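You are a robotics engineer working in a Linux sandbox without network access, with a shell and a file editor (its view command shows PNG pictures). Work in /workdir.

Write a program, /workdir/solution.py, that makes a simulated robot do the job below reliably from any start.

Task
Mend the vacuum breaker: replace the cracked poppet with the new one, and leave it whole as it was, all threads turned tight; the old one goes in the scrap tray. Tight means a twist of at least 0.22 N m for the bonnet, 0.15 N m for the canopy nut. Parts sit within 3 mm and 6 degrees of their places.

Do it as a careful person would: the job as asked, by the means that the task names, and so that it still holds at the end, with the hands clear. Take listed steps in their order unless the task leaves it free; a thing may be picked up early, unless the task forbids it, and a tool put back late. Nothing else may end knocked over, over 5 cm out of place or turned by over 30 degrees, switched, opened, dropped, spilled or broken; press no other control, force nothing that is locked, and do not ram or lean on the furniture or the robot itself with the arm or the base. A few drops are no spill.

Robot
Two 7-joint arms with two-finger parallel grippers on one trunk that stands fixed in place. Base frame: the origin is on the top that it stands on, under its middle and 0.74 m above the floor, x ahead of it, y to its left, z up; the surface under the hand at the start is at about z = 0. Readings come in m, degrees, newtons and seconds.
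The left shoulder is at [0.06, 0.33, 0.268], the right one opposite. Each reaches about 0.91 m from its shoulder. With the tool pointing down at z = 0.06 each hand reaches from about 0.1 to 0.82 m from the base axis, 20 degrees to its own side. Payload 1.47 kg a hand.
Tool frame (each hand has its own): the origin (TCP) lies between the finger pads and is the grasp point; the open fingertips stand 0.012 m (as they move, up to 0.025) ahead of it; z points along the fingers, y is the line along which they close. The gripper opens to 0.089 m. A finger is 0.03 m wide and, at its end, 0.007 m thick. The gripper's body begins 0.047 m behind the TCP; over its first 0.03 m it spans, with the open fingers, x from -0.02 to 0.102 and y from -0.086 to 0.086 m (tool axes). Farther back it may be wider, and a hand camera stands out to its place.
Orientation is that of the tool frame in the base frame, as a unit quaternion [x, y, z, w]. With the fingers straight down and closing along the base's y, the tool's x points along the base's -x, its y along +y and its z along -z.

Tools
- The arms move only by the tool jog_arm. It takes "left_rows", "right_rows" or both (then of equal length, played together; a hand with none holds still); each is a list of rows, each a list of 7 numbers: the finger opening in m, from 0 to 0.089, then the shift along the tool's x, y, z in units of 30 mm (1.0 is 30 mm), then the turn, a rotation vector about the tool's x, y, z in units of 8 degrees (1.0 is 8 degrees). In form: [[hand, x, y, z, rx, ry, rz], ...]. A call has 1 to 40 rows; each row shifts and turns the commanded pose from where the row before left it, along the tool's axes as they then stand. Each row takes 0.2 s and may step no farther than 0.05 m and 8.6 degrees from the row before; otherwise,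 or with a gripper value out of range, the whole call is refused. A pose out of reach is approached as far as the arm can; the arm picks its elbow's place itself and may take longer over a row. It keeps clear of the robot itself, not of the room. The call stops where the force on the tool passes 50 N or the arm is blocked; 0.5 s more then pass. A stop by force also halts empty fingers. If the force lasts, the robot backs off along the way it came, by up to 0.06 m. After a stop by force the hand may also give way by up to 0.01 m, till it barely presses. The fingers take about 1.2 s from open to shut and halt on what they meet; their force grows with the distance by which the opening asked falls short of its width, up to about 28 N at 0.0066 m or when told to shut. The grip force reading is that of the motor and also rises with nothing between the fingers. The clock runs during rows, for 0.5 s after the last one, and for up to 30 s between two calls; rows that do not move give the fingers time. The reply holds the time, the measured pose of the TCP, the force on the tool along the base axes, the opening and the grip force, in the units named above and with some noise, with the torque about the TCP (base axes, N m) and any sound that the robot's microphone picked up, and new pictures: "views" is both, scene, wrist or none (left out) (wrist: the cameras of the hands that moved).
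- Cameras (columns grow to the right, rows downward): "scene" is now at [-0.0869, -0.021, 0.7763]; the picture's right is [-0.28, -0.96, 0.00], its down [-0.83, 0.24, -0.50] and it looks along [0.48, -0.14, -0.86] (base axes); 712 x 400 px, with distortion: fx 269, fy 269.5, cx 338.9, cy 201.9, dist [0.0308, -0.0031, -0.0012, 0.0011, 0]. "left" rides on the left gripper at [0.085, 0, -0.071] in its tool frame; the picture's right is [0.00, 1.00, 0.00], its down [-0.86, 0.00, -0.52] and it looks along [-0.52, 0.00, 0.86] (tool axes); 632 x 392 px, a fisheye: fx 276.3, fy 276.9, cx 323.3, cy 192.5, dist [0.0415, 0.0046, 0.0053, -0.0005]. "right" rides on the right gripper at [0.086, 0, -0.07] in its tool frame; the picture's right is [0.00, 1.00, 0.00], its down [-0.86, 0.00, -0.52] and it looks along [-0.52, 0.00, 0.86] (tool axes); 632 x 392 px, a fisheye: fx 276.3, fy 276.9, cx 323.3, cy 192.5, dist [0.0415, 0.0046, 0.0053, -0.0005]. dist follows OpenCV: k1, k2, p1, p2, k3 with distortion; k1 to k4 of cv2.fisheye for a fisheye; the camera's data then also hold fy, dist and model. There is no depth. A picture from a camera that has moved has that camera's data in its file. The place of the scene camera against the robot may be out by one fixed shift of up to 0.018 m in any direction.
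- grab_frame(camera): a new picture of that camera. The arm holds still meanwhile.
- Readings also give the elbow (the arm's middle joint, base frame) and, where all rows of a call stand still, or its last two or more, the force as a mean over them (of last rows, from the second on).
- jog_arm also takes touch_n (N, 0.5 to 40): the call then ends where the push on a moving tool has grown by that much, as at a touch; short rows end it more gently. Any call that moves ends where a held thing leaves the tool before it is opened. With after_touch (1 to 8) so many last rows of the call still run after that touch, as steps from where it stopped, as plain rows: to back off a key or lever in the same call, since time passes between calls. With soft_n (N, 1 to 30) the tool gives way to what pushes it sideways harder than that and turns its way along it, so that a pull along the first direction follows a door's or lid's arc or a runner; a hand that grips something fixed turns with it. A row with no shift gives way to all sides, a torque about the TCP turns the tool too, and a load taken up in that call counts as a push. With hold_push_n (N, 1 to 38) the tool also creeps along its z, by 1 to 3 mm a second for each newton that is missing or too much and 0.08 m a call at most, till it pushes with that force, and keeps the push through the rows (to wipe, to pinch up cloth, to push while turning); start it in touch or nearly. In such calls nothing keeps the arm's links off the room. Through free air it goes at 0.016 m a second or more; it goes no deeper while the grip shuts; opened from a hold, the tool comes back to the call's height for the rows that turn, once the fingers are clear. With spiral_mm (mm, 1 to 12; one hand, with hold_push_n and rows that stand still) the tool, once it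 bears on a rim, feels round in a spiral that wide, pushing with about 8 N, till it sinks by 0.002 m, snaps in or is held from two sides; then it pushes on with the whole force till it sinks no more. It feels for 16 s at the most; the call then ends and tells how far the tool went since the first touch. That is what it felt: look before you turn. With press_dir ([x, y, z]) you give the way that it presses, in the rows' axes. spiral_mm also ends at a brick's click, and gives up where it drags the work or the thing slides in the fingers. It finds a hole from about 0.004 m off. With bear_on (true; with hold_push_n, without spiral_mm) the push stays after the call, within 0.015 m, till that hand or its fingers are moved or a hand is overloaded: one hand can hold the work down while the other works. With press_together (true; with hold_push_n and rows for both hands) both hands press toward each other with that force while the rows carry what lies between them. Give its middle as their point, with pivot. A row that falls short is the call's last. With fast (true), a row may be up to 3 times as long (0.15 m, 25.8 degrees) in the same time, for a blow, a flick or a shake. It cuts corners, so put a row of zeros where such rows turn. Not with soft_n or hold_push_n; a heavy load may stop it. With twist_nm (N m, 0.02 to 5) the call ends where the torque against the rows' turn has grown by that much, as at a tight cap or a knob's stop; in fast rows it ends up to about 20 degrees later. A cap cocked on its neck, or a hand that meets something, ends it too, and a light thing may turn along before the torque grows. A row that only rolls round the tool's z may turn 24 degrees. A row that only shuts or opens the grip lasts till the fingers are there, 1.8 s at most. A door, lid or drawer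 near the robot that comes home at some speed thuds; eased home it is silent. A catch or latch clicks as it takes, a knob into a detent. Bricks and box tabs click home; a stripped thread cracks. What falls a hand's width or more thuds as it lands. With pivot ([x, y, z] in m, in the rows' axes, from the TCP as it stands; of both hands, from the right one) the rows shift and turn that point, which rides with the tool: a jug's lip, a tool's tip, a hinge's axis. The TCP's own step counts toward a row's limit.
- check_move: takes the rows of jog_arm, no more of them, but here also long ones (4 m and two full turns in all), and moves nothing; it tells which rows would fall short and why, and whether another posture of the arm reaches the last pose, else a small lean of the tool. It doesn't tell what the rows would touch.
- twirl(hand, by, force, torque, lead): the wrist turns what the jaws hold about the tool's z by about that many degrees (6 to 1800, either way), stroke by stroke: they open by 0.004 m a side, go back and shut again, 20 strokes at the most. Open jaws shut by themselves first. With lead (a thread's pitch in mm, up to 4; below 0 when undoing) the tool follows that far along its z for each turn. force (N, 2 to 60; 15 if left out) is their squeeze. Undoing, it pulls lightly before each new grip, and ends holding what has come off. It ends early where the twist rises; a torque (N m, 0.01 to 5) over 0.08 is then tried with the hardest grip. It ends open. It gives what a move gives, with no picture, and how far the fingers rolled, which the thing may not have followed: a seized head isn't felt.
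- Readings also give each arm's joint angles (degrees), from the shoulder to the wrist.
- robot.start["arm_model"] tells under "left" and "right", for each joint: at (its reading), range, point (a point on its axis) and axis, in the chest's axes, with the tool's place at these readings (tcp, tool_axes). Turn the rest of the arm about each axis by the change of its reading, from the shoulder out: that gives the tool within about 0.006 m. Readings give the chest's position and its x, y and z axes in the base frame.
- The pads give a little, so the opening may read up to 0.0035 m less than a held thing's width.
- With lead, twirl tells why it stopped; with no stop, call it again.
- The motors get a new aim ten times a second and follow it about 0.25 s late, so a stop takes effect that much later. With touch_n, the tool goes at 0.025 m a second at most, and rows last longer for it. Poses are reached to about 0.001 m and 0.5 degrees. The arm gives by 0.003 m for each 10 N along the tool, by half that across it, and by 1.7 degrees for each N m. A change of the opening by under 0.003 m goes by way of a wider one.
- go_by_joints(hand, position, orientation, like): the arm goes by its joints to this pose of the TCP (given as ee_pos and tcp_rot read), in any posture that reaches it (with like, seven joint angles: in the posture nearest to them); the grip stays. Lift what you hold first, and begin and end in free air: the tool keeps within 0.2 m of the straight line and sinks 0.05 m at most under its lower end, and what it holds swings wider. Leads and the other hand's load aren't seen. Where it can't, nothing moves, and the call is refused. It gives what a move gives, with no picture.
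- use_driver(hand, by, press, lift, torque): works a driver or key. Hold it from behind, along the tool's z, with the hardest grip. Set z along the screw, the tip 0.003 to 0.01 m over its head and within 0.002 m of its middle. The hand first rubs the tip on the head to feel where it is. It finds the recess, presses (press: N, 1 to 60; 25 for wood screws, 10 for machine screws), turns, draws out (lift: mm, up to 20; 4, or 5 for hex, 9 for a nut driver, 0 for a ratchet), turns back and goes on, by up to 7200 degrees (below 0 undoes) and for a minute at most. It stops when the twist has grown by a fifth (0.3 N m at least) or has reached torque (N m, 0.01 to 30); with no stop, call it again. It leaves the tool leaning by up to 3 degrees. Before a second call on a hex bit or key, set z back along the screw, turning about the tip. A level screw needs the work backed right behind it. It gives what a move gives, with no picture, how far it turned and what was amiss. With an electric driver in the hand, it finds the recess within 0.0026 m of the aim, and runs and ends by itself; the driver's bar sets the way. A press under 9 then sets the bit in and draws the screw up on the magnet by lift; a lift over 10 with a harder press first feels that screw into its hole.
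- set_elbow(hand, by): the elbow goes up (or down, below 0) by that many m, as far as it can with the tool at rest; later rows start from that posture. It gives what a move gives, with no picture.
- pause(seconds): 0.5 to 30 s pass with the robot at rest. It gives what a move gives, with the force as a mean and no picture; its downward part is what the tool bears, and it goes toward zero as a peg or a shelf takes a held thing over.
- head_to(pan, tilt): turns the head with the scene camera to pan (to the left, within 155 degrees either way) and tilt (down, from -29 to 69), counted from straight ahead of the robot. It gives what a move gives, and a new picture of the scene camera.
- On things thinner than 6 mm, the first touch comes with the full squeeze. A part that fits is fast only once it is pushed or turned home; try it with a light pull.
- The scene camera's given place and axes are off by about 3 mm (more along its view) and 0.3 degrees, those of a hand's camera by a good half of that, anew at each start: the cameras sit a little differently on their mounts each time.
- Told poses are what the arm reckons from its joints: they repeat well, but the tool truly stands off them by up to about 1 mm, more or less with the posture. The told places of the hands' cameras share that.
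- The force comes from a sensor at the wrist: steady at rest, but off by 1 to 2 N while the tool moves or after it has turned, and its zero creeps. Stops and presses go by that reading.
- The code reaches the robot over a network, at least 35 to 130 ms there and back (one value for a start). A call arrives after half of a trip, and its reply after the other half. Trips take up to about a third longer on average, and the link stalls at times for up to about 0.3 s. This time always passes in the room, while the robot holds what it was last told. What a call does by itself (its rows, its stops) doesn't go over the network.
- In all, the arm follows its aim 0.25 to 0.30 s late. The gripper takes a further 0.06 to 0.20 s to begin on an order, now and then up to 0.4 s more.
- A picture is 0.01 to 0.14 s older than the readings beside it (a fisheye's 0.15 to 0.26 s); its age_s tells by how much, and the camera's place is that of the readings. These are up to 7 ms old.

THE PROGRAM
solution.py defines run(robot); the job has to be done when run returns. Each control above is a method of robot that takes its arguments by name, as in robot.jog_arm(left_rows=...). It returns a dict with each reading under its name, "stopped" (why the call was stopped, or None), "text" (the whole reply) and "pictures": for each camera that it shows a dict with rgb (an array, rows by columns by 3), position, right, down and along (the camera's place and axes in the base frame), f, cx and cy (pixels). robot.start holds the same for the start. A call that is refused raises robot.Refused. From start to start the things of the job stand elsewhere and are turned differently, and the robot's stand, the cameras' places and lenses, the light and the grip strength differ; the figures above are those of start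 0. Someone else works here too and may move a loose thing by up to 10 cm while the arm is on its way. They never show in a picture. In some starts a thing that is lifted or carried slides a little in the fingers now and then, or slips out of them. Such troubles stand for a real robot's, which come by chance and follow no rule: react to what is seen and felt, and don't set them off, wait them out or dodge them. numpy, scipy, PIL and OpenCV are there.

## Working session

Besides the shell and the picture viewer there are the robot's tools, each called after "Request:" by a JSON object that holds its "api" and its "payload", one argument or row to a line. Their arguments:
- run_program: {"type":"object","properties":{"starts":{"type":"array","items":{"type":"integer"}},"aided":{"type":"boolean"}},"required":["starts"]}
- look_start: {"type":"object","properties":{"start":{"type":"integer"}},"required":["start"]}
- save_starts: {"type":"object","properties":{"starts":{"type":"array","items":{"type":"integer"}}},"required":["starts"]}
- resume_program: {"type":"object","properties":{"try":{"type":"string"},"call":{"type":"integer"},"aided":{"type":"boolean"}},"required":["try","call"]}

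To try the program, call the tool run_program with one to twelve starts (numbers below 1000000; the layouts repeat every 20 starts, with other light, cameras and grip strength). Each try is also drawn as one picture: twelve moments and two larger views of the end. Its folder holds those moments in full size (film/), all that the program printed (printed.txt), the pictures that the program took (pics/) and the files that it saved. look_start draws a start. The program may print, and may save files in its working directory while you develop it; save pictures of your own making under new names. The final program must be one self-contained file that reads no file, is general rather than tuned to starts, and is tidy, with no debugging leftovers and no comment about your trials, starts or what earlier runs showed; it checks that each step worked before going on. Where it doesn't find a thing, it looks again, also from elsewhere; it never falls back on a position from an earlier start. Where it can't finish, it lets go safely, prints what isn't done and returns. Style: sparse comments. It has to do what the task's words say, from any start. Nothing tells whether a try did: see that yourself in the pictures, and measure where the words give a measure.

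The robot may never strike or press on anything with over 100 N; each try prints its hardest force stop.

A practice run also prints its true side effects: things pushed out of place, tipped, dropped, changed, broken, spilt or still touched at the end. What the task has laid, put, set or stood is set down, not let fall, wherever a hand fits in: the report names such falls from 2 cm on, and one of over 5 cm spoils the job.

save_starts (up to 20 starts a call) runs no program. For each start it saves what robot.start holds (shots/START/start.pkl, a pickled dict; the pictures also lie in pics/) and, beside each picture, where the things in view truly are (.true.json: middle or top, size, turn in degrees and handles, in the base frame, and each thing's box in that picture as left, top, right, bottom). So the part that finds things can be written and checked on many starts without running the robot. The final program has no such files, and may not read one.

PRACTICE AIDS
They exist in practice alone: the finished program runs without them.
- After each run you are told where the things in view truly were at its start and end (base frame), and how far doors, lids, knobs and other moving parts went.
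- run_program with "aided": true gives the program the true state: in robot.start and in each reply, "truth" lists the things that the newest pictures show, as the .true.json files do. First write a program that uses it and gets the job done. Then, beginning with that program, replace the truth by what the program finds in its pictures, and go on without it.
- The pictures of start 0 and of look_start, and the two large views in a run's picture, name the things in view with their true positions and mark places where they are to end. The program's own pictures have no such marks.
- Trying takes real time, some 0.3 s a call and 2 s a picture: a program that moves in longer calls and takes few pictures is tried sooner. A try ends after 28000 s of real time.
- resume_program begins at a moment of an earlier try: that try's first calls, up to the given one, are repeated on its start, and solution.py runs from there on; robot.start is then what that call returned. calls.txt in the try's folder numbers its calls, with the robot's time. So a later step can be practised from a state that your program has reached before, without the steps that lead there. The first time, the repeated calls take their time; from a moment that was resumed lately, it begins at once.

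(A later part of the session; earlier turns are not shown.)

```bash
cd /workdir && cat src/c_fit.py src/d_bench.py
```

```text
def cast(part, eye, targets):
    """Rays from the eye through the targets, in the part's frame: depth, drum and flatness of what each hits."""
    rays = targets - eye
    a, b = np.sum(rays[:, :2] ** 2, 1) + 1e-12, rays[:, :2] @ eye[:2]
    depths, flats = [], []
    for radius, bottom, top, _ in part.drums:
        root = np.sqrt(np.maximum(b * b - a * (eye[:2] @ eye[:2] - radius ** 2), 0))
        near, far = np.sort(np.subtract([[bottom], [top]], eye[2]) / (rays[:, 2] + 1e-12), 0)
        enter, leave = np.maximum(near, (-b - root) / a), np.minimum(far, (-b + root) / a)
        depths.append(np.where(enter < leave, enter, np.inf))
        flats.append(enter == near)
    drum = np.argmin(depths, 0)
    return np.min(depths, 0), drum, np.choose(drum, flats)


def edge_strength(view, points, tangents, blur):
    pixels = view.project(points)
    u, v = unit(view.project(points + 1e-4 * tangents) - pixels).T
    xx, xy, yy = view.sample(view.tensor(blur), pixels).T
    across = xx * v * v - 2 * xy * u * v + yy * u * u
    strength = np.sqrt(np.maximum(2 * across - xx - yy, 0)) * np.hypot(blur, 0.8)
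    return strength / (strength + 0.06)


class Sketch:
    """What a part would look like in one view; it stays valid for poses nearby."""

    def __init__(self, part, pose, view):
        self.view = view
        self.axes = frame(pose.axis)
        eye = (view.origin - pose.foot) @ self.axes
        self.draw_edges(part, eye)
        self.draw_patches(part, eye)
        self.edge_weights *= view.at(view.clear, pose.foot + self.edges)
        self.edge_total = np.maximum(self.edge_weights, 0).sum() + 1e-6

    def draw_edges(self, part, eye):
        points, tangents, weights = [], [], []
        for radius, height, weight in part.rings:
            ring = circle(radius, height, int(20 + 1200 * radius))
            points += [ring]
            tangents += [np.cross(UP, ring) / radius]
            weights += [weight] * len(ring)
        for radius, bottom, top, _ in part.drums:
            spread = np.arccos(min(radius / (np.hypot(*eye[:2]) + 1e-9), 1))
            for angle in np.arctan2(eye[1], eye[0]) + np.array([-spread, spread]):
                line = lattice([radius * np.cos(angle)], [radius * np.sin(angle)],
                               np.arange(bottom + 0.002, top, 0.004)).reshape(-1, 3)
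                points += [line]
                tangents += [np.tile(UP, (len(line), 1))]
                weights += [min(spread, 1)] * len(line)
        points = np.vstack(points)
        seen = cast(part, eye, points)[0] > 0.997
        self.edges, self.tangents = points[seen] @ self.axes.T, np.vstack(tangents)[seen] @ self.axes.T
        self.edge_weights = np.array(weights, float)[seen]

    def draw_patches(self, part, eye):
        centre = part.height / 2 * UP
        steps = np.linspace(-1.3, 1.3, 26) * np.hypot(part.radius, part.height / 2)
        points = centre + lattice(steps, steps, [0]).reshape(-1, 3) @ frame(unit(eye - centre)).T
        depth, drum, flat = cast(part, eye, points)
        inside = np.isfinite(depth)
        border = ndimage.binary_dilation(inside.reshape(26, 26), iterations=3).ravel() & ~inside
        hits = eye + (points - eye)[inside] * depth[inside, None]
        normals = np.where(flat[inside, None], np.sign(eye - hits) * UP, unit(hits * (1 - UP)))
        self.inside, self.border = hits @ self.axes.T, points[border] @ self.axes.T
        self.weights = 0.2 + np.maximum(normals @ self.axes[2], 0)  # upright sides mirror the mat
        self.tints = np.array([drum[3] for drum in part.drums])[drum[inside]]

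    def colour_match(self, feet):
        """For each place: how well the part's colours fill its shape and end there, and the share in view."""
        view = self.view
        inner, outer = view.project(feet[:, None] + self.inside), view.project(feet[:, None] + self.border)
        shown, around = view.sample(view.clear, inner) * self.weights, view.sample(view.clear, outer)
        filled = spilt = 0
        for tint in set(self.tints):
            own = self.tints == tint
            filled += np.sum(shown[:, own] * view.sample(view.tints[tint], inner[:, own]), 1)
            spilt += np.average(own, weights=self.weights) * np.sum(around * view.sample(view.tints[tint], outer), 1)
        match = filled / (shown.sum(1) + 1e-6) * (1 - spilt / (around.sum(1) + 1e-6))
        return match, shown.sum(1) / self.weights.sum()

    def edge_match(self, foot, blur, turn=np.eye(3)):
        strength = edge_strength(self.view, foot + self.edges @ turn.T, self.tangents @ turn.T, blur)
        return strength @ self.edge_weights / (self.edge_total + 5)


def climb(score, size, step=1.5, blurs=(2.4, 0.8)):
    """Maximises score(values, blur) from zero, first on blurred edges and then on sharp ones."""
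    values = np.zeros(size)
    for blur in blurs:
        simplex = values + np.vstack([np.zeros(size), np.eye(size)]) * step * blur / 2.4
        values = minimize(lambda trial: -score(trial, blur), values, method="Nelder-Mead",
                          options={"initial_simplex": simplex, "xatol": 0.04, "fatol": 1e-3}).x
    return values


def calibrate(views, breaker):
    """From views all round the whole breaker: its axis, the error of the camera's place and how well they fit."""
    sketches = [(Sketch(part, Pose(breaker + part.seat * UP, UP), view), part)
                for view in views for part in (NUT, CANOPY)]

    def score(values, blur):
        axis, shift = breaker + [*values[:2] / 1000, 0], values[2:] / 1000
        placed = [(sketch, axis + part.seat * UP - sketch.view.tool @ shift) for sketch, part in sketches]
        if blur > 3:
            return np.mean([sketch.colour_match(foot[None])[0] for sketch, foot in placed]) - 200 * shift @ shift
        return np.mean([sketch.edge_match(foot, blur) for sketch, foot in placed])

    values = climb(score, 5, blurs=(6, 2.4, 0.8))
    return breaker + [*values[:2] / 1000, 0], values[2:] / 1000, score(values, 0.8)


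def colour_score(sketches, feet):
    match, shown = np.swapaxes([sketch.colour_match(feet) for sketch in sketches], 0, 1)
    return np.sum(match * shown ** 2, 0) / (np.sum(shown ** 2, 0) + 0.05)


def refine(part, views, pose, shifts=np.eye(3)[:2], turns=(), step=2.0, blurs=(2.4, 0.8)):
    """Fits the part's edges, letting it shift along and turn about the given directions."""
    moves = np.array([[*shift / 1000, 0, 0, 0] for shift in shifts] + [[0, 0, 0, *turn / 30] for turn in turns])
    sketches = [Sketch(part, pose, view) for view in views]
    weights = [sketch.edge_total for sketch in sketches]

    def placed(values):
        move = values @ moves
        turn = cv2.Rodrigues(move[3:])[0]
        return middle(part, pose) + move[:3] - turn @ pose.axis * part.height / 2, turn

    def score(values, blur):
        foot, turn = placed(values)
        return np.average([sketch.edge_match(foot, blur, turn) for sketch in sketches], weights=weights)

    values = climb(score, len(moves), step, blurs)
    foot, turn = placed(values)
    pose = Pose(foot, turn @ pose.axis)
    colour, edge = colour_score([Sketch(part, pose, view) for view in views], foot[None])[0], score(values, 0.8)
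    return Find(edge * (colour + 0.15), pose, edge)


def scan(part, views, feet, axis=UP, count=3):
    """The best few of the places by colour."""
    radius, _, top, _ = max(part.drums)
    core = circle(0.65 * radius, top, 8) @ frame(axis).T
    hints = [view.at(np.max([view.tints[drum[3]] for drum in part.drums], 0) * view.clear, feet[:, None] + core).mean(1)
             for view in views]
    feet = feet[np.max(hints, 0) > 0.25]
    scores = np.zeros(len(feet))
    tiles = np.floor((feet - feet.min(0, initial=9))[:, :2] / 0.05) @ [1, 1000]
    for tile in np.unique(tiles):
        here = tiles == tile
        pose = Pose(feet[here].mean(0), axis)
        scores[here] = colour_score([Sketch(part, pose, view) for view in views], feet[here])
    best = []
    while len(best) < count and scores.max(initial=0) > 0.1:
        foot = feet[scores.argmax()]
        best.append(Find(scores.max(), Pose(foot, axis)))
        scores[np.linalg.norm(feet - foot, axis=1) < 0.6 * part.radius] = 0
    return best


def upright_fits(part, views, feet, count=3):
    return [refine(part, views, guess.pose) for guess in scan(part, views, feet, UP, count)]


def leaning(angle, step=360):
    """Axes that lean by the angle, all round."""
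    headings = range(0, 360, step if angle < 180 else 360)
    return [Rotation.from_euler("yz", [angle, heading], degrees=True).apply(UP) for heading in headings]


def fallen_poses(part):
    """The ways in which the part can lie, with its middle over the origin."""
    for angle in part.leans:
        for axis in leaning(angle, 20):
            points = surface(part, Pose(np.zeros(3), axis))
            yield Pose(-points.mean(0) * FLAT - points[:, 2].min() * UP, axis)


def fit_resting(part, views, pose):
    return refine(part, views, pose, turns=[UP] if 10 < lean(pose.axis) < 170 else [])


def fit_freely(part, views, pose):
    for step in (4, 2):
        find = refine(part, views, pose, np.eye(3), frame(pose.axis).T[:2], step)
        pose = find.pose
    return find._replace(score=0.8 * find.score)


def fit_propped(part, views, pose):
    """Lets the part rise and lean, as where it lies on something."""
    find = fit_freely(part, views, pose)
    rise = surface(part, find.pose)[:, 2].min() - surface(part, pose)[:, 2].min()
    plain = rise < 0.004 and abs(lean(find.pose.axis) - lean(pose.axis)) < 7
    return find._replace(score=0) if plain or rise < -0.004 else find


def perched_fits(part, views, breaker):
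    """The part back in its place on the breaker, or hanging askew on top of it."""
    seated = fit_resting(part, views, Pose(breaker + part.level(part.thread) * UP, UP))
    heights = np.arange(part.seat - 0.01, part.entry + 0.01, 0.005) + part.height / 2
    middles = np.vstack([disc(breaker + height * UP, 0.028, 0.004) for height in heights])
    guesses = [guess for axis in leaning(0) + leaning(20, 60) + leaning(45, 40)
               for guess in scan(part, views, middles - axis * part.height / 2, axis, 1)]
    finds = [fit_freely(part, views, guess.pose) for guess in ranked(guesses)[:5]]
    return finds + [seated._replace(score=1.2 * seated.score * (apart(seated.pose.foot, breaker) < 0.003))]


def fit_held(part, view, pose):
    """Between the pads a part can only slide and tip in their plane."""
    sideways, across, along = view.tool.T
    sketch = Sketch(part, pose, view)
    feet = [pose.foot + x * sideways + z * along
            for x in np.arange(-0.01, 0.0101, 0.001) for z in np.arange(-0.009, 0.0141, 0.001)]
    foot = max(feet, key=lambda trial: sketch.edge_match(trial, 0.8))
    slid = refine(part, [view], pose._replace(foot=foot), [sideways, along], [across], 1.5, [0.8])
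    steady = refine(part, [view], pose, [sideways], (), 1.5, [0.8])
    same = np.linalg.norm(slid.pose.foot - steady.pose.foot) < 0.0022 and slid.pose.axis @ pose.axis > 0.999
    return steady if same or steady.edge > slid.edge else slid


def fit_on_axis(part, views, pose):
    """The part on the breaker's axis, at or above the given height."""
    sketches = [Sketch(part, pose, view) for view in views]
    feet = pose.foot + np.arange(-0.004, 0.02, 0.001)[:, None] * UP
    foot = max(feet, key=lambda trial: sum(sketch.edge_match(trial, 0.8) for sketch in sketches))
    return refine(part, views, pose._replace(foot=foot), np.eye(3), (), 1.5, [0.8])


class Bench:
    """A chart of the bench top: a cell is free where the mat shows in enough pictures."""

    CELL = 0.005
    CORNER = np.array([-0.15, -0.7])

    def __init__(self):
        self.cells = lattice(np.arange(self.CORNER[0], 0.8, self.CELL),
                             np.arange(self.CORNER[1], 0.6, self.CELL), [0])[:, :, 0]
        self.heights = np.zeros(self.cells.shape[:2], np.float32)

    def chart(self, views, known):
        """Leaves out the known things. The wider a covered patch, the taller it is taken to be."""
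        votes, layers = 0, np.array([self.cells, self.cells + 0.03 * UP])
        for view in views:
            mat = view.tints["mat"] - 0.4
            for points in known:
                view.paint(mat, points, 0.05)
            votes = votes + view.at(mat * view.clear, layers)
        covered = ndimage.binary_opening(votes.min(0) <= 0, border_value=1)
        depth = self.distance(~covered)
        broad, wide = (self.distance(depth > size) < size for size in (0.035, 0.075))
        steep = np.minimum(0.02 + 2.7 * self.distance(~wide), 0.27)
        self.heights = np.select([wide, broad, covered], [steep, 0.1, 0.055]).astype(np.float32)

    def around(self, point, radius):
        return apart(self.cells, point) <= radius

    def patch(self, point):
        """The covered cells that hang together round the point."""
        labels = ndimage.label(((self.heights > 0) | self.around(point, 0.045)) & self.around(point, 0.13))[0]
        return labels == labels[self.index(point)]

    def index(self, points):
        index = np.rint((points[..., :2] - self.CORNER) / self.CELL).astype(int)
        return tuple(np.moveaxis(np.clip(index, 0, np.array(self.heights.shape) - 1), -1, 0))

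    def distance(self, marked):
        if not marked.any():
            return np.full(marked.shape, np.inf)
        return ndimage.distance_transform_edt(~marked) * self.CELL

    def widen(self, heights, margin):
        steps = np.arange(-round(margin / self.CELL), round(margin / self.CELL) + 1) * self.CELL
        return cv2.dilate(heights, (np.hypot(*np.meshgrid(steps, steps)) < margin + 0.002).astype(np.uint8))

    def find_tray(self, views):
        rim = self.cells + 0.9 * TRAY_TOP * UP
        shown = sum(view.at(view.clear, rim) for view in views)
        red = sum(view.at(view.tints["red"] * view.clear, rim) for view in views)
        steps = np.arange(-18, 19) * self.CELL
        best = (0.45, None)
        for yaw in range(0, 180, 10):
            depth = tray_depth(Tray(0, yaw), lattice(steps, steps, [0])[:, :, 0])
            inner, outer = (np.float32(np.abs(depth - inset) < 0.008) for inset in (0.008, -0.012))
            filled, spilt = (cv2.filter2D(red, -1, zone) / (cv2.filter2D(shown, -1, zone) + 15) for zone in (inner, outer))
            scores = filled - spilt
            if scores.max() > best[0]:
                best = (scores.max(), Tray(self.best(scores), yaw))
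        return best[1]

    def best(self, scores):
        return self.cells[np.unravel_index(scores.argmax(), scores.shape)]
```

```bash
cd /workdir && cat src/e_arm.py && sed -n 1,200p src/f_hand.py
```

```text
def raised(aim, height):
    return aim._replace(position=aim.position + height * UP)


def forward_kinematics(start, hand, angles):
    model = start["arm_model"][hand]
    position, axes = np.array(model["tcp"], float), np.array(model["tool_axes"], float)
    for angle, at, point, axis in reversed(list(zip(angles, model["at"], model["point"], model["axis"]))):
        turn = Rotation.from_rotvec(np.radians(angle - at) * np.array(axis))
        position, axes = turn.apply(position - point) + point, turn.apply(axes)
    chest = np.array(start["chest axes"])
    return start["chest position"] + position @ chest, Rotation.from_matrix((axes @ chest).T)


class Arm:
    """The left arm. An aim's roll is about its last joint's angle; its pitch tips the camera side down."""

    UPPER_ARM, FOREARM, CRANK, HAND = 0.298, 0.351, 0.076, 0.247
    KINK = 12.7
    EASY_SPOT = np.array([0.25, 0.0, 0.17])

    def __init__(self, robot):
        self.robot = robot
        self.reading = robot.start
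        self.shoulder = np.add(robot.start["chest position"], robot.start["arm_model"]["left"]["point"][1])
        self.grip = WIDE
        self.ordered = self.position, self.rotation

    @property
    def position(self):
        return np.array(self.reading["left_ee_pos"], float)

    @property
    def rotation(self):
        return Rotation.from_quat(self.reading["left_tcp_rot"])

    @property
    def opening(self):
        return self.reading["left_opening"]

    @property
    def twist(self):
        return self.reading["left_torque"][2]

    @property
    def aim(self):
        position, rotation = self.ordered
        _, across, along = rotation.as_matrix().T
        pitch = np.degrees(np.arctan2(along @ np.cross(across, UP), -along[2]))
        return Aim(position, self.roll_for(bearing(across) - 90, position), pitch)

    def roll_for(self, yaw, position):
        return wrap(yaw - bearing(position - self.shoulder) - 180)

    def rotation_of(self, aim):
        yaw = aim.roll - self.roll_for(0, aim.position)
        return Rotation.from_euler("ZY", [yaw, 180 - aim.pitch], degrees=True)

    def backed(self, aim, distance):
        return aim._replace(position=aim.position - distance * self.rotation_of(aim).apply(UP))

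    def wrist(self, aim):
        """The place of the sixth joint and its bend with the elbow up; no bend means out of reach."""
        along, outward = self.rotation_of(aim).apply(UP), unit((aim.position - self.shoulder) * FLAT)
        place = aim.position - self.HAND * along - self.CRANK * unit(outward - (outward @ along) * along)
        span = np.linalg.norm(place - self.shoulder)
        if not 0.1 < span < self.UPPER_ARM + self.FOREARM - 0.003:
            return place, 0
        slope = (np.arccos((span ** 2 + self.FOREARM ** 2 - self.UPPER_ARM ** 2) / (2 * span * self.FOREARM))
                 - np.arcsin((place - self.shoulder)[2] / span))
        return place, np.degrees(np.arctan2(-along[2], along @ outward) - slope) - self.KINK

    def line(self, start, goal, step=0.04):
        length = np.linalg.norm(goal.position - start.position)
        swing = wrap(self.roll_for(0, goal.position) - self.roll_for(0, start.position))
        turn = np.hypot(abs(goal.roll - start.roll - swing) + 0.5 * abs(swing), goal.pitch - start.pitch)
        count = int(max(length / step, turn / 7.8)) + 1
        return [Aim(*(a + (b - a) * (i + 1) / count for a, b in zip(start, goal))) for i in range(count)]

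    def chain(self, corners, step=0.04):
        return [aim for start, goal in zip(corners, corners[1:]) for aim in self.line(start, goal, step)]

    def rows(self, aims):
        (position, rotation), rows = self.ordered, []
        for aim in aims:
            back, rotation = rotation.inv(), self.rotation_of(aim)
            shift, turn = back.apply(aim.position - position), np.degrees((back * rotation).as_rotvec())
            rows.append([float(value) for value in (self.grip, *shift / 0.03, *turn / 8)])
            position = aim.position
        return rows

    def jog(self, rows, **options):
        """Plays the rows and tells why they were cut short, if they were."""
        for i in range(0, len(rows), 40):
            self.reading = self.robot.jog_arm(left_rows=rows[i:i + 40], **options)
            self.track(rows[i:i + 40], "hold_push_n" in options)
            if self.reading["stopped"]:
                break
        return self.reading["stopped"]

    def track(self, rows, pressed):
        """Rows count from the ordered pose, which the measured one only scatters around."""
        position, rotation = self.ordered
        for row in np.array(rows):
            position = position + rotation.apply(0.03 * row[1:4])
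            rotation = rotation * Rotation.from_rotvec(np.radians(8 * row[4:]))
        stopped = self.reading["stopped"] or ""
        if stopped or pressed:
            position = position * FLAT + self.position * UP
        error = self.position - position
        astray = np.any(np.abs(error) > [0.0025, 0.0025, 0.008]) or (rotation.inv() * self.rotation).magnitude() > 0.06
        if astray or stopped and "row's line" not in stopped:
            position, rotation = self.position, self.rotation
        self.ordered = position, rotation

    def trim(self):
        """In free air, draws the reckoned order a little toward the measured pose."""
        position, rotation = self.ordered
        turn = (rotation.inv() * self.rotation).as_rotvec()
        self.ordered = position + 0.3 * (self.position - position), rotation * Rotation.from_rotvec(0.3 * turn)

    def rest(self, count=1, **options):
        self.jog([[float(self.grip), 0, 0, 0, 0, 0, 0]] * count, **options)

        if opening != self.grip:
            self.grip = opening
            self.rest()

    def can_follow(self, aims):
        sparse = aims[::-1][::len(aims) // 40 + 1][::-1]
        try:
            return "every row is in reach" in self.robot.check_move(left_rows=self.rows(sparse))["text"]
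        except self.robot.Refused:
            return False

    def move(self, goal, step=0.04, **options):
        return self.jog(self.rows(self.line(self.aim, goal, step)), **options)

    def miss(self, goal):
        """The distance from the goal, with a degree counted as a millimetre."""
        turn = (self.rotation.inv() * self.rotation_of(goal)).magnitude()
        return max(np.linalg.norm(self.position - goal.position), np.degrees(turn) / 1000)

    def turn(self, angle, pitch=0.0, rate=23, pull=0.0, **options):
        """Rolls about the tool's axis, anticlockwise from above, rising by the pitch for each turn."""
        count = int(abs(angle) / rate) + 1
        grip, step = float(self.grip), float(angle / count)
        rows = [[grip, 0, 0, -pitch * step / 360 / 0.03, 0, 0, -step / 8]] * count
        if pull:
            rows += [[grip, 0, 0, -share * pull / 0.03, 0, 0, 0] for share in (0, 0.5, 0.5, 0)]
        return self.jog(rows, **options)


class Rover:
    """Moves the hand over the charted bench and keeps track of where the parts are."""

    ROLLS = range(-150, 151, 15)
    OVER_PARTS = 0.07

    def __init__(self, robot):
        self.robot = robot
        self.arm = Arm(robot)
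        self.bench = Bench()
        self.camera_error = np.zeros(3), np.zeros(3)
        self.views = []
        self.breaker = None
        self.tray = None
        self.places = {}
        self.found = defaultdict(list)
        self.rolls = {}
        self.handled = set()
        self.held = None
        self.in_hand = None
        self.stretch = apart(self.bench.cells, self.arm.shoulder)
        self.off_robot = np.min([apart(self.bench.cells, self.arm.shoulder * side)
                                 for side in ([1, 1, 0], [0, 0, 0], [1, -1, 0])], axis=0)

    def on_axis(self, height):
        return Pose(self.breaker + height * UP, UP)

    def mounted(self, part):
        pose = self.places.get(part)
        return pose is not None and apart(pose.foot, self.breaker) < 0.004 and lean(pose.axis) < 10

    def held_pose(self):
        rotation = self.arm.rotation
        return Pose(self.arm.position + rotation.apply(self.in_hand.foot), rotation.apply(self.in_hand.axis))

    def hold(self, part, pose):
        back = self.arm.rotation.inv()
        self.held = part
        self.in_hand = Pose(back.apply(pose.foot - self.arm.position), back.apply(pose.axis))
        self.in_hand.foot[1] = self.in_hand.axis[1] = 0
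        self.places.pop(part, None)

    def grips(self, part):
        return -0.004 < self.arm.opening - part.width < 0.003

    def check_grip(self):
        if self.held and not self.grips(self.held):
            part, self.held = self.held, None
            raise Trouble(f"the {part.name} is not in the fingers")

    def heights(self, without=None):
        heights = self.bench.heights.copy()
        if self.tray:
            depth = tray_depth(self.tray, self.bench.cells)
            heights = np.maximum(heights, np.float32(np.select([depth > 0.007, depth > -0.004], [TRAY_FLOOR, TRAY_TOP])))
        if self.breaker is not None:
            heights[self.bench.around(self.breaker, BODY_RADIUS + 0.001)] = RIM
        for part, pose in self.places.items():
            if part is not without:
                points = surface(part, pose)
                np.maximum.at(heights, self.bench.index(points), points[:, 2])
        return heights

    def moving_points(self, opening):
        points = hand_points(opening)
        return np.vstack([points, surface(self.held, self.in_hand)]) if self.held else points

    def route(self, goal):
        """A way up, over everything in between and down to the goal."""
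        heights = self.bench.widen(np.maximum(self.heights(), self.OVER_PARTS), 0.02)
        points = self.moving_points(self.arm.opening)
        start = self.arm.aim
        plumb = [aim._replace(pitch=0.0) for aim in (start, goal) if abs(aim.pitch) > 10]
        aims = [start] + self.arm.chain([start, *plumb, goal], 0.03)
        needs = []
        for aim in aims:
            spread = self.arm.rotation_of(aim).apply(points)
            needs.append(np.max(heights[self.bench.index(aim.position + spread)] - spread[:, 2]) + 0.015)
        needs = np.maximum(ndimage.maximum_filter1d(needs, 3), [aim.position[2] for aim in aims])
        levels = np.minimum(np.maximum.accumulate(needs), np.maximum.accumulate(needs[::-1])[::-1])
        corners = [start] + [raised(aim, level - aim.position[2]) for aim, level in zip(aims, levels)] + [goal]
        return self.arm.chain(corners)

    def travel(self, goal):
        stopped = self.arm.jog(self.arm.rows(self.route(goal) + [goal]))
        if stopped:
            self.arm.rest(5)
        self.check_grip()
        if stopped or self.arm.miss(goal) > 0.005:
            raise Trouble(stopped or "the arm fell short")
        self.arm.trim()

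    def choose(self, options, approach, heights):
        """The cheapest option with room for the hand and a way in from approach(aim)."""
        charts = [self.bench.widen(heights, margin) for margin in (0, 0.005, 0.01, 0.015, 0.025)]
        roomy = []
        for option in options:
            aim = option.aim
            wrist, bend = self.arm.wrist(aim)
            if bend < 18 or abs(aim.roll) > 160:
                continue
            spread = self.arm.rotation_of(aim).apply(self.moving_points(option.opening))
            spread = np.vstack([spread + place for place in np.linspace(aim.position, approach(aim).position, 3)]
                               + [disc(wrist - 0.06 * UP, 0.07, 0.012)])
            index = self.bench.index(spread)
            tight = sum(np.any(spread[:, 2] < 1.05 * chart[index]) for chart in charts)
            if tight < len(charts):
                cost = option.cost + 0.4 * tight ** 2 + abs(aim.roll - self.arm.aim.roll) / 600
                roomy.append(option._replace(cost=cost))
        for option in sorted(roomy, key=lambda entry: entry.cost)[:60]:
            near = approach(option.aim)
            in_and_out = self.arm.chain([near, raised(option.aim, -0.005), near, raised(near, 0.05)])
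            if self.arm.can_follow(self.route(near) + in_and_out):
                return option
        return None


class Finder(Rover):
    """Finds the breaker, the tray and the loose parts."""

    SURE = 0.3

    def look(self):
        self.arm.rest(views="wrist")
        self.check_grip()
        return View(self.arm.reading).correct(*self.camera_error)

    def breaker_points(self):
        body = [self.breaker + circle(BODY_RADIUS, height, 24) for height in (0.05, RIM)]
        return np.vstack(body + [surface(part, pose) for part, pose in self.places.items() if self.mounted(part)])

    def bench_view(self):
        view = self.look().without(self.breaker_points())
        return view.without(surface(self.held, self.held_pose())) if self.held else view

    def lookouts(self, spots, rolls=(-120, 0, 120)):
        """Goes to views from above each of the spots in turn, as near as is handy."""
        handy = (self.stretch < 0.63) & (self.off_robot > 0.19) & (self.bench.cells[..., 0] <= self.breaker[0])
        for spot in spots:
            place = self.bench.best(np.where(handy, -apart(self.bench.cells, spot), -np.inf)) + 0.22 * UP
            for roll in rolls[::1 if self.arm.aim.roll < 0 else -1]:
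                aim = Aim(place + (0.04 * UP if self.held else 0), roll)
                if self.arm.can_follow(self.route(aim)):
                    self.travel(aim)
                    yield

    def rounds(self, first):
        offsets = [(-0.14, -0.05, 0), (0, 0, 0), (0, -0.17, 0), (-0.2, -0.2, 0), (-0.17, 0.17, 0), (0, 0.2, 0)]
        return [first] + [spot for spot in self.breaker + offsets if apart(spot, first) > 0.05]

    def find_breaker(self):
        area = disc(np.array([0.36, -0.05, 0]), 0.4, 0.006)
        for y, roll in ((-0.1, -90), (-0.1, 90), (0.1, -90), (-0.2, 0), (0.1, 90), (0, 0)):
            find = max(upright_fits(WHOLE, [self.look()], area, 6), key=merit, default=Find(0))
            if find.score > 0.24:
                return find.pose.foot
            self.travel(Aim(np.array([0.3, y, 0.32]), roll))
        raise Trouble("the vacuum breaker was not found")

    def bench_fits(self, part, views, reach):
        """The part standing on the bench or, once handled, lying on it; less likely where something else is."""
        views = [view.without(self.breaker_points()) for view in views]
        area = self.bench.around(self.arm.position, reach) & (self.stretch < 0.86) & (self.bench.heights <= 0.1)
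        spots = self.bench.cells[area & ~self.bench.around(self.breaker, 0.035)]
        spots[tray_depth(self.tray, spots) > 0, 2] = TRAY_FLOOR
        taken = (self.heights(part) > 0.005) & ~self.bench.patch(self.breaker)

        def weighed(find):
            overlap = taken[self.bench.index(surface(part, find.pose)[::7])].mean()
            return find._replace(score=find.score * (1 - 0.9 * overlap))

        guesses = scan(part, views, spots, UP, 10)
        for foot, axis in fallen_poses(part) if part in self.handled else ():
            guesses += scan(part, views, spots + foot, axis, 6)
        finds, kinds = [], Counter()
        for guess in ranked(map(weighed, guesses)):
            kind = round(guess.pose.foot[2], 3)
            kinds[kind] += 1
            if kinds[kind] <= 8:
                finds.append(weighed(fit_resting(part, views, guess.pose)))
        if part in self.handled:
            finds += [weighed(fit_propped(part, views, find.pose)) for find in ranked(finds)[:3]]
        return finds

    def doubted(self, part, find):
        """What was found at the same place before, and led to another search, counts for less."""
        again = any(apart(middle(part, find.pose), spot) < 0.008 for spot in self.found[part])
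        return find._replace(score=find.score * (0.75 if again else 1))

    def search(self, part, near):
        """Looks from one place after another; a weak find is only taken when there is no better one."""
        self.arm.set_grip(WIDE)
        best = Find(0.2)
        for spot in self.rounds(near):
            views = [self.look() for _ in self.lookouts([spot])]
            if len(views) > 1:
                finds = self.bench_fits(part, views, 0.25)
                if part in self.handled and apart(self.arm.position, self.breaker) < 0.1:
```

```bash
cd /workdir && sed -n 200,440p src/f_hand.py
```

```text
                if part in self.handled and apart(self.arm.position, self.breaker) < 0.1:
                    finds += perched_fits(part, views, self.breaker)
                best = max([best] + [self.doubted(part, find) for find in finds], key=merit)
            if best.score > self.SURE:
                break
        if best.pose is None:
            raise Trouble(f"the {part.name} was not found")
        self.places[part] = best.pose
        self.found[part].append(middle(part, best.pose))

    def sight(self, part, radius):
        """Looks for the part near its known place, and forgets that place if it is not there."""
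        known = self.places.pop(part)
        view = self.bench_view() if known.foot[2] < 0.05 else self.look()
        guesses = [known] + [guess.pose for guess in scan(part, [view], disc(known.foot, radius), known.axis)]
        if 180 in part.leans and abs(known.axis[2]) > 0.99:
            guesses += [upside_down(part, pose) for pose in guesses]
        find = max((fit_resting(part, [view], pose) for pose in guesses), key=merit)
        if find.score > (0.13 if apart(find.pose.foot, known.foot) < 0.004 else 0.3):
            self.places[part] = find.pose
        return self.places.get(part)

    def search_tray(self, near):
        views = []
        for _ in self.lookouts(self.rounds(near)):
            views = views[-2:] + [self.bench_view()]
            tray = self.bench.find_tray(views)
            if tray:
                return tray
        raise Trouble("the scrap tray was not found")

    def tray_stayed(self):
        before = self.tray
        self.tray = self.bench.find_tray([self.bench_view()]) or self.search_tray(before.centre)
        return apart(self.tray.centre, before.centre) < 0.011

    def spot_is_free(self, spot, radius):
        view, points = self.bench_view(), disc(spot, radius)
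        return np.sum(view.at((1 - view.tints["mat"]) * view.clear, points)) < 0.15 * len(points)

    def inspect_held(self):
        find = fit_held(self.held, self.look(), self.held_pose())
        if find.edge > 0.25:
            self.hold(self.held, find.pose)


class Handler(Finder):
    """Picks loose parts up and sets them down."""

    PITCH_RANGES = (-58, 47), (-45, 40), (-30, 30), (-10, 10)

    def aim_with(self, point, spot, roll, pitch):
        """The aim that brings a point of the tool frame to the spot; the roll counts at the spot."""
        position = spot - self.arm.rotation_of(Aim(spot, roll, pitch)).apply(point)
        return Aim(position, self.arm.roll_for(roll - self.arm.roll_for(0, spot), position), pitch)

    def skew(self, aim, pose):
        """The pitch at which the part would stand upright if it were gripped at the aim."""
        return standing_pitch(self.arm.rotation_of(aim).inv().apply(pose.axis))

    def grasp_aims(self, part, pose, yaws, pitches=()):
        """Aims with the pads as deep on the gripped drum as the rest of the part and the bench allow."""
        _, bottom, top, _ = part.drums[1]
        tip, floor = fingertip(part.width), surface(part, pose)[:, 2].min()
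        stances = [(0, -0.009), (0, 0.009)] + [(pitch, 0) for pitch in (0, -15, 15, -30, 30, -45, -58, *pitches)]
        for yaw, (pitch, aside) in product(yaws, stances):
            if lean(pose.axis) < 70:
                corner, depth = self.skew(Aim(pose.foot, self.arm.roll_for(yaw, pose.foot), pitch), pose), 0
                spot = pose.foot + pose.axis * (part.hold + 0.004 * abs(np.sin(np.radians(corner))))
            else:
                corner, depth = pitch * (lean(pose.axis) > 170), 0.01
                spot = pose.foot + pose.axis * (0.45 * bottom + 0.55 * top)
            pad = np.array([aside + 0.011 * np.clip(corner / 30, -1, 1), 0, tip - depth])
            aim = self.aim_with(pad, spot, self.arm.roll_for(yaw, spot), pitch)
            cos, sin = np.cos(np.radians(pitch)), abs(np.sin(np.radians(pitch)))
            yield self.arm.backed(aim, max(floor + 0.002 + tip * cos + 0.015 * sin - aim.position[2], 0) / cos), aside

    def grasp_options(self, part, pose):
        """Cheapest are those from which the part can be stood upright."""
        slant, lengthwise = lean(pose.axis), bearing(pose.axis) + np.array([0, 180])
        yaws = [] if 30 < slant < 170 else [roll - self.arm.roll_for(0, pose.foot) for roll in self.ROLLS]
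        aims = list(self.grasp_aims(part, pose, yaws))
        if 5 < slant < 170:
            aims += self.grasp_aims(part, pose, lengthwise, [slant, -slant] if slant < 60 else [])
        for aim, aside in aims:
            skew = self.skew(aim, pose)
            left_over = abs(skew - np.clip(skew, *self.PITCH_RANGES[0]))
            cost = (np.interp(abs(skew), [4, 5, 80], [0, 2, 4]) + np.interp(left_over, [33, 50, 60, 95, 130], [0, 3, 8, 8, 20])
                    + np.interp(aim.pitch, [-60, 0, 15, 30], [4, 0, 1, 3]) + 400 * abs(aside))
            yield Option(aim, part.width + 0.02, cost)
            yield Option(aim, part.width + 0.01, cost + 2)
        if 70 < slant < 170:
            rim, place = rim_of(part, pose)
            for aim, aside in self.grasp_aims(rim, place, lengthwise + 90):
                yield Option(aim, rim.width + 0.02, 13 + abs(aim.pitch) / 15 + 400 * abs(aside), True)

    def plan_grasp(self, part, tried):
        """Shuns grasps that were tried before, hide the part from the camera or would put it back turned."""
        pose, heights, options = self.places[part], self.heights(part), []
        plate = self.bench.patch(self.breaker) & self.bench.around(pose.foot, 0.05) & (heights < RIM - 0.001)
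        if plate[self.bench.index(pose.foot)]:
            heights[plate] = 0
        for option in self.grasp_options(part, pose):
            aim = option.aim
            ray = np.linspace(pose.foot, self.approach(aim).position + self.arm.rotation_of(aim).apply(CAMERA), 20)[3:]
            hidden = np.any(ray[:, 2] < heights[self.bench.index(ray)] - 0.01)
            repeats = sum(abs(aim.roll - other.roll) < 40 and apart(aim.position, other.position) < 0.02 for other in tried)
            turned = abs(aim.roll - self.rolls.get(part, aim.roll)) > 5
            options.append(option._replace(cost=option.cost + 3 * hidden + 4 * repeats + 0.7 * turned))
        option = self.choose(options, self.approach, heights)
        if option is None:
            self.places.pop(part)
            raise Trouble(f"the hand cannot get at the {part.name}")
        tried.append(option.aim)
        return option

    def approach(self, aim):
        """From where the fingers go in, along their own line."""
        rise = max(self.OVER_PARTS + 0.04 - aim.position[2], 0.04 if aim.position[2] < 0.1 else 0.065)
        return self.arm.backed(aim, min(rise / np.cos(np.radians(aim.pitch)), 0.1))

    def seize(self, part, option):
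        """One attempt to take the part from where it was last seen."""
        known = self.places[part]
        self.arm.set_grip(option.opening)
        self.travel(self.approach(option.aim))
        seen = self.sight(part, 0.12)
        if seen is None or apart(seen.foot, known.foot) > 0.008 or seen.axis @ known.axis < 0.99:
            return False
        grasp = option.aim._replace(position=option.aim.position + seen.foot - known.foot)
        self.arm.move(raised(self.approach(grasp), 0.001))
        self.arm.move(grasp, 0.005, touch_n=4)
        pose = self.places[part] = self.sight(part, 0.012) or seen
        if apart(pose.foot, seen.foot) < 0.005 and self.arm.miss(grasp) < 0.004:
            shape, pose = rim_of(part, pose) if option.by_rim else (part, pose)
            self.places.pop(part)
            self.handled.add(part)
            self.arm.set_grip(0)
            if self.grips(shape):
                self.hold(shape, pose)
                self.arm.move(self.approach(grasp), 0.015)
                self.check_grip()
                return True
            self.arm.set_grip(option.opening)
        self.arm.move(self.approach(grasp), 0.02)
        return False

    def pick(self, part):
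        """Takes the part straight from above, after standing it on a better spot if need be."""
        tried = []
        for _ in range(8):
            if part not in self.places:
                self.search(part, self.arm.position)
            if self.mounted(part):
                return
            if self.seize(part, self.plan_grasp(part, tried)):
                shape = self.held
                if shape is part and abs(standing_pitch(self.in_hand.axis)) < 5:
                    return
                self.park(95 if shape is part else 0, 0.07)
                self.places.pop(shape)
        raise Trouble(f"the {part.name} could not be picked up")

    def upright_at(self, foot):
        return self.aim_with(self.in_hand.foot, foot, 0, standing_pitch(self.in_hand.axis))

    def over(self, aim):
        return raised(aim, self.OVER_PARTS + 0.015)

    def placing_aim(self, spot, pitch, best_roll=0):
        """An aim at which the held part, or else a fingertip, just meets the surface at the spot."""
        aims = [self.aim_with(self.in_hand.foot, spot, roll, pitch) for roll in self.ROLLS]
        points = aims[0].position + self.arm.rotation_of(aims[0]).apply(self.moving_points(self.held.width))
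        rise = spot[2] + 0.001 - points[:, 2].min()
        options = [Option(raised(aim, rise), self.held.width + 0.012, abs(abs(aim.roll) - best_roll) / 150) for aim in aims]
        option = self.choose(options, self.over, self.heights())
        return option and option.aim

    def lower(self, goal, slow=0.012):
        """Goes down to the goal and a little on, slowly at the end; tells how far above the goal it touched."""
        near = raised(goal, min(slow, self.arm.aim.position[2] - goal.position[2]))
        aims = self.arm.line(self.arm.aim, near, 0.005) + self.arm.line(near, raised(goal, -0.011), 0.002)
        self.arm.jog(self.arm.rows(aims), touch_n=3)
        self.arm.rest()
        self.check_grip()
        return self.arm.position[2] - goal.position[2]

    def set_down(self, aim, floor):
        if self.lower(aim) > 0.009:
            self.arm.move(self.over(aim))
            self.inspect_held()
            return False
        self.rolls[self.held] = aim.roll
        self.release(Pose(self.held_pose().foot * FLAT + floor * UP, UP))
        self.arm.move(self.approach(self.arm.aim), 0.02)
        return True

    def release(self, pose, gap=0.012):
        self.arm.set_grip(self.held.width + gap)
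        self.places[self.held], self.held = pose, None

    def free_spots(self, part, ample):
        """Roomy spots near the breaker, best first."""
        cells = self.bench.cells
        room = self.bench.distance(self.heights() > 0) - part.radius
        worth = (4 * np.minimum(room, ample) + np.minimum(self.off_robot, 0.2)
                 - 3 * np.maximum(self.stretch - 0.62, 0) - 0.3 * apart(cells, self.breaker))
        worth[(room < 0.012) | (self.stretch > 0.67) | (cells[..., 0] > self.breaker[0] + 0.02)] = -np.inf
        for _ in range(15):
            if np.isfinite(worth.max()):
                spot = self.bench.best(worth)
                worth[self.bench.around(spot, 0.045)] = -np.inf
                yield spot

    def park(self, best_roll=0, ample=0.035):
        """Stands the held part on a free spot of the bench; from a lean it rights itself."""
        part, standing = self.held, standing_pitch(self.in_hand.axis)
        pitches = dict.fromkeys(np.clip(standing, *limits) for limits in self.PITCH_RANGES)
        for pitch, spot in product(pitches, self.free_spots(part, ample)):
            aim = self.placing_aim(spot, pitch, best_roll)
            if aim:
                self.travel(self.over(aim))
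                if self.spot_is_free(spot, part.radius + 0.008) and self.set_down(aim, 0):
                    return
        raise Trouble(f"there is no free spot for the {part.name}")

    def scrap(self):
        """Stands the held part in the tray."""
        for _ in range(5):
            aim = self.placing_aim(self.tray.centre + TRAY_FLOOR * UP, standing_pitch(self.in_hand.axis))
            if aim is None:
                break
            self.travel(self.over(aim))
            if self.tray_stayed() and self.set_down(aim, TRAY_FLOOR):
                return
        raise Trouble(f"the {self.held.name} could not be set into the tray")
```

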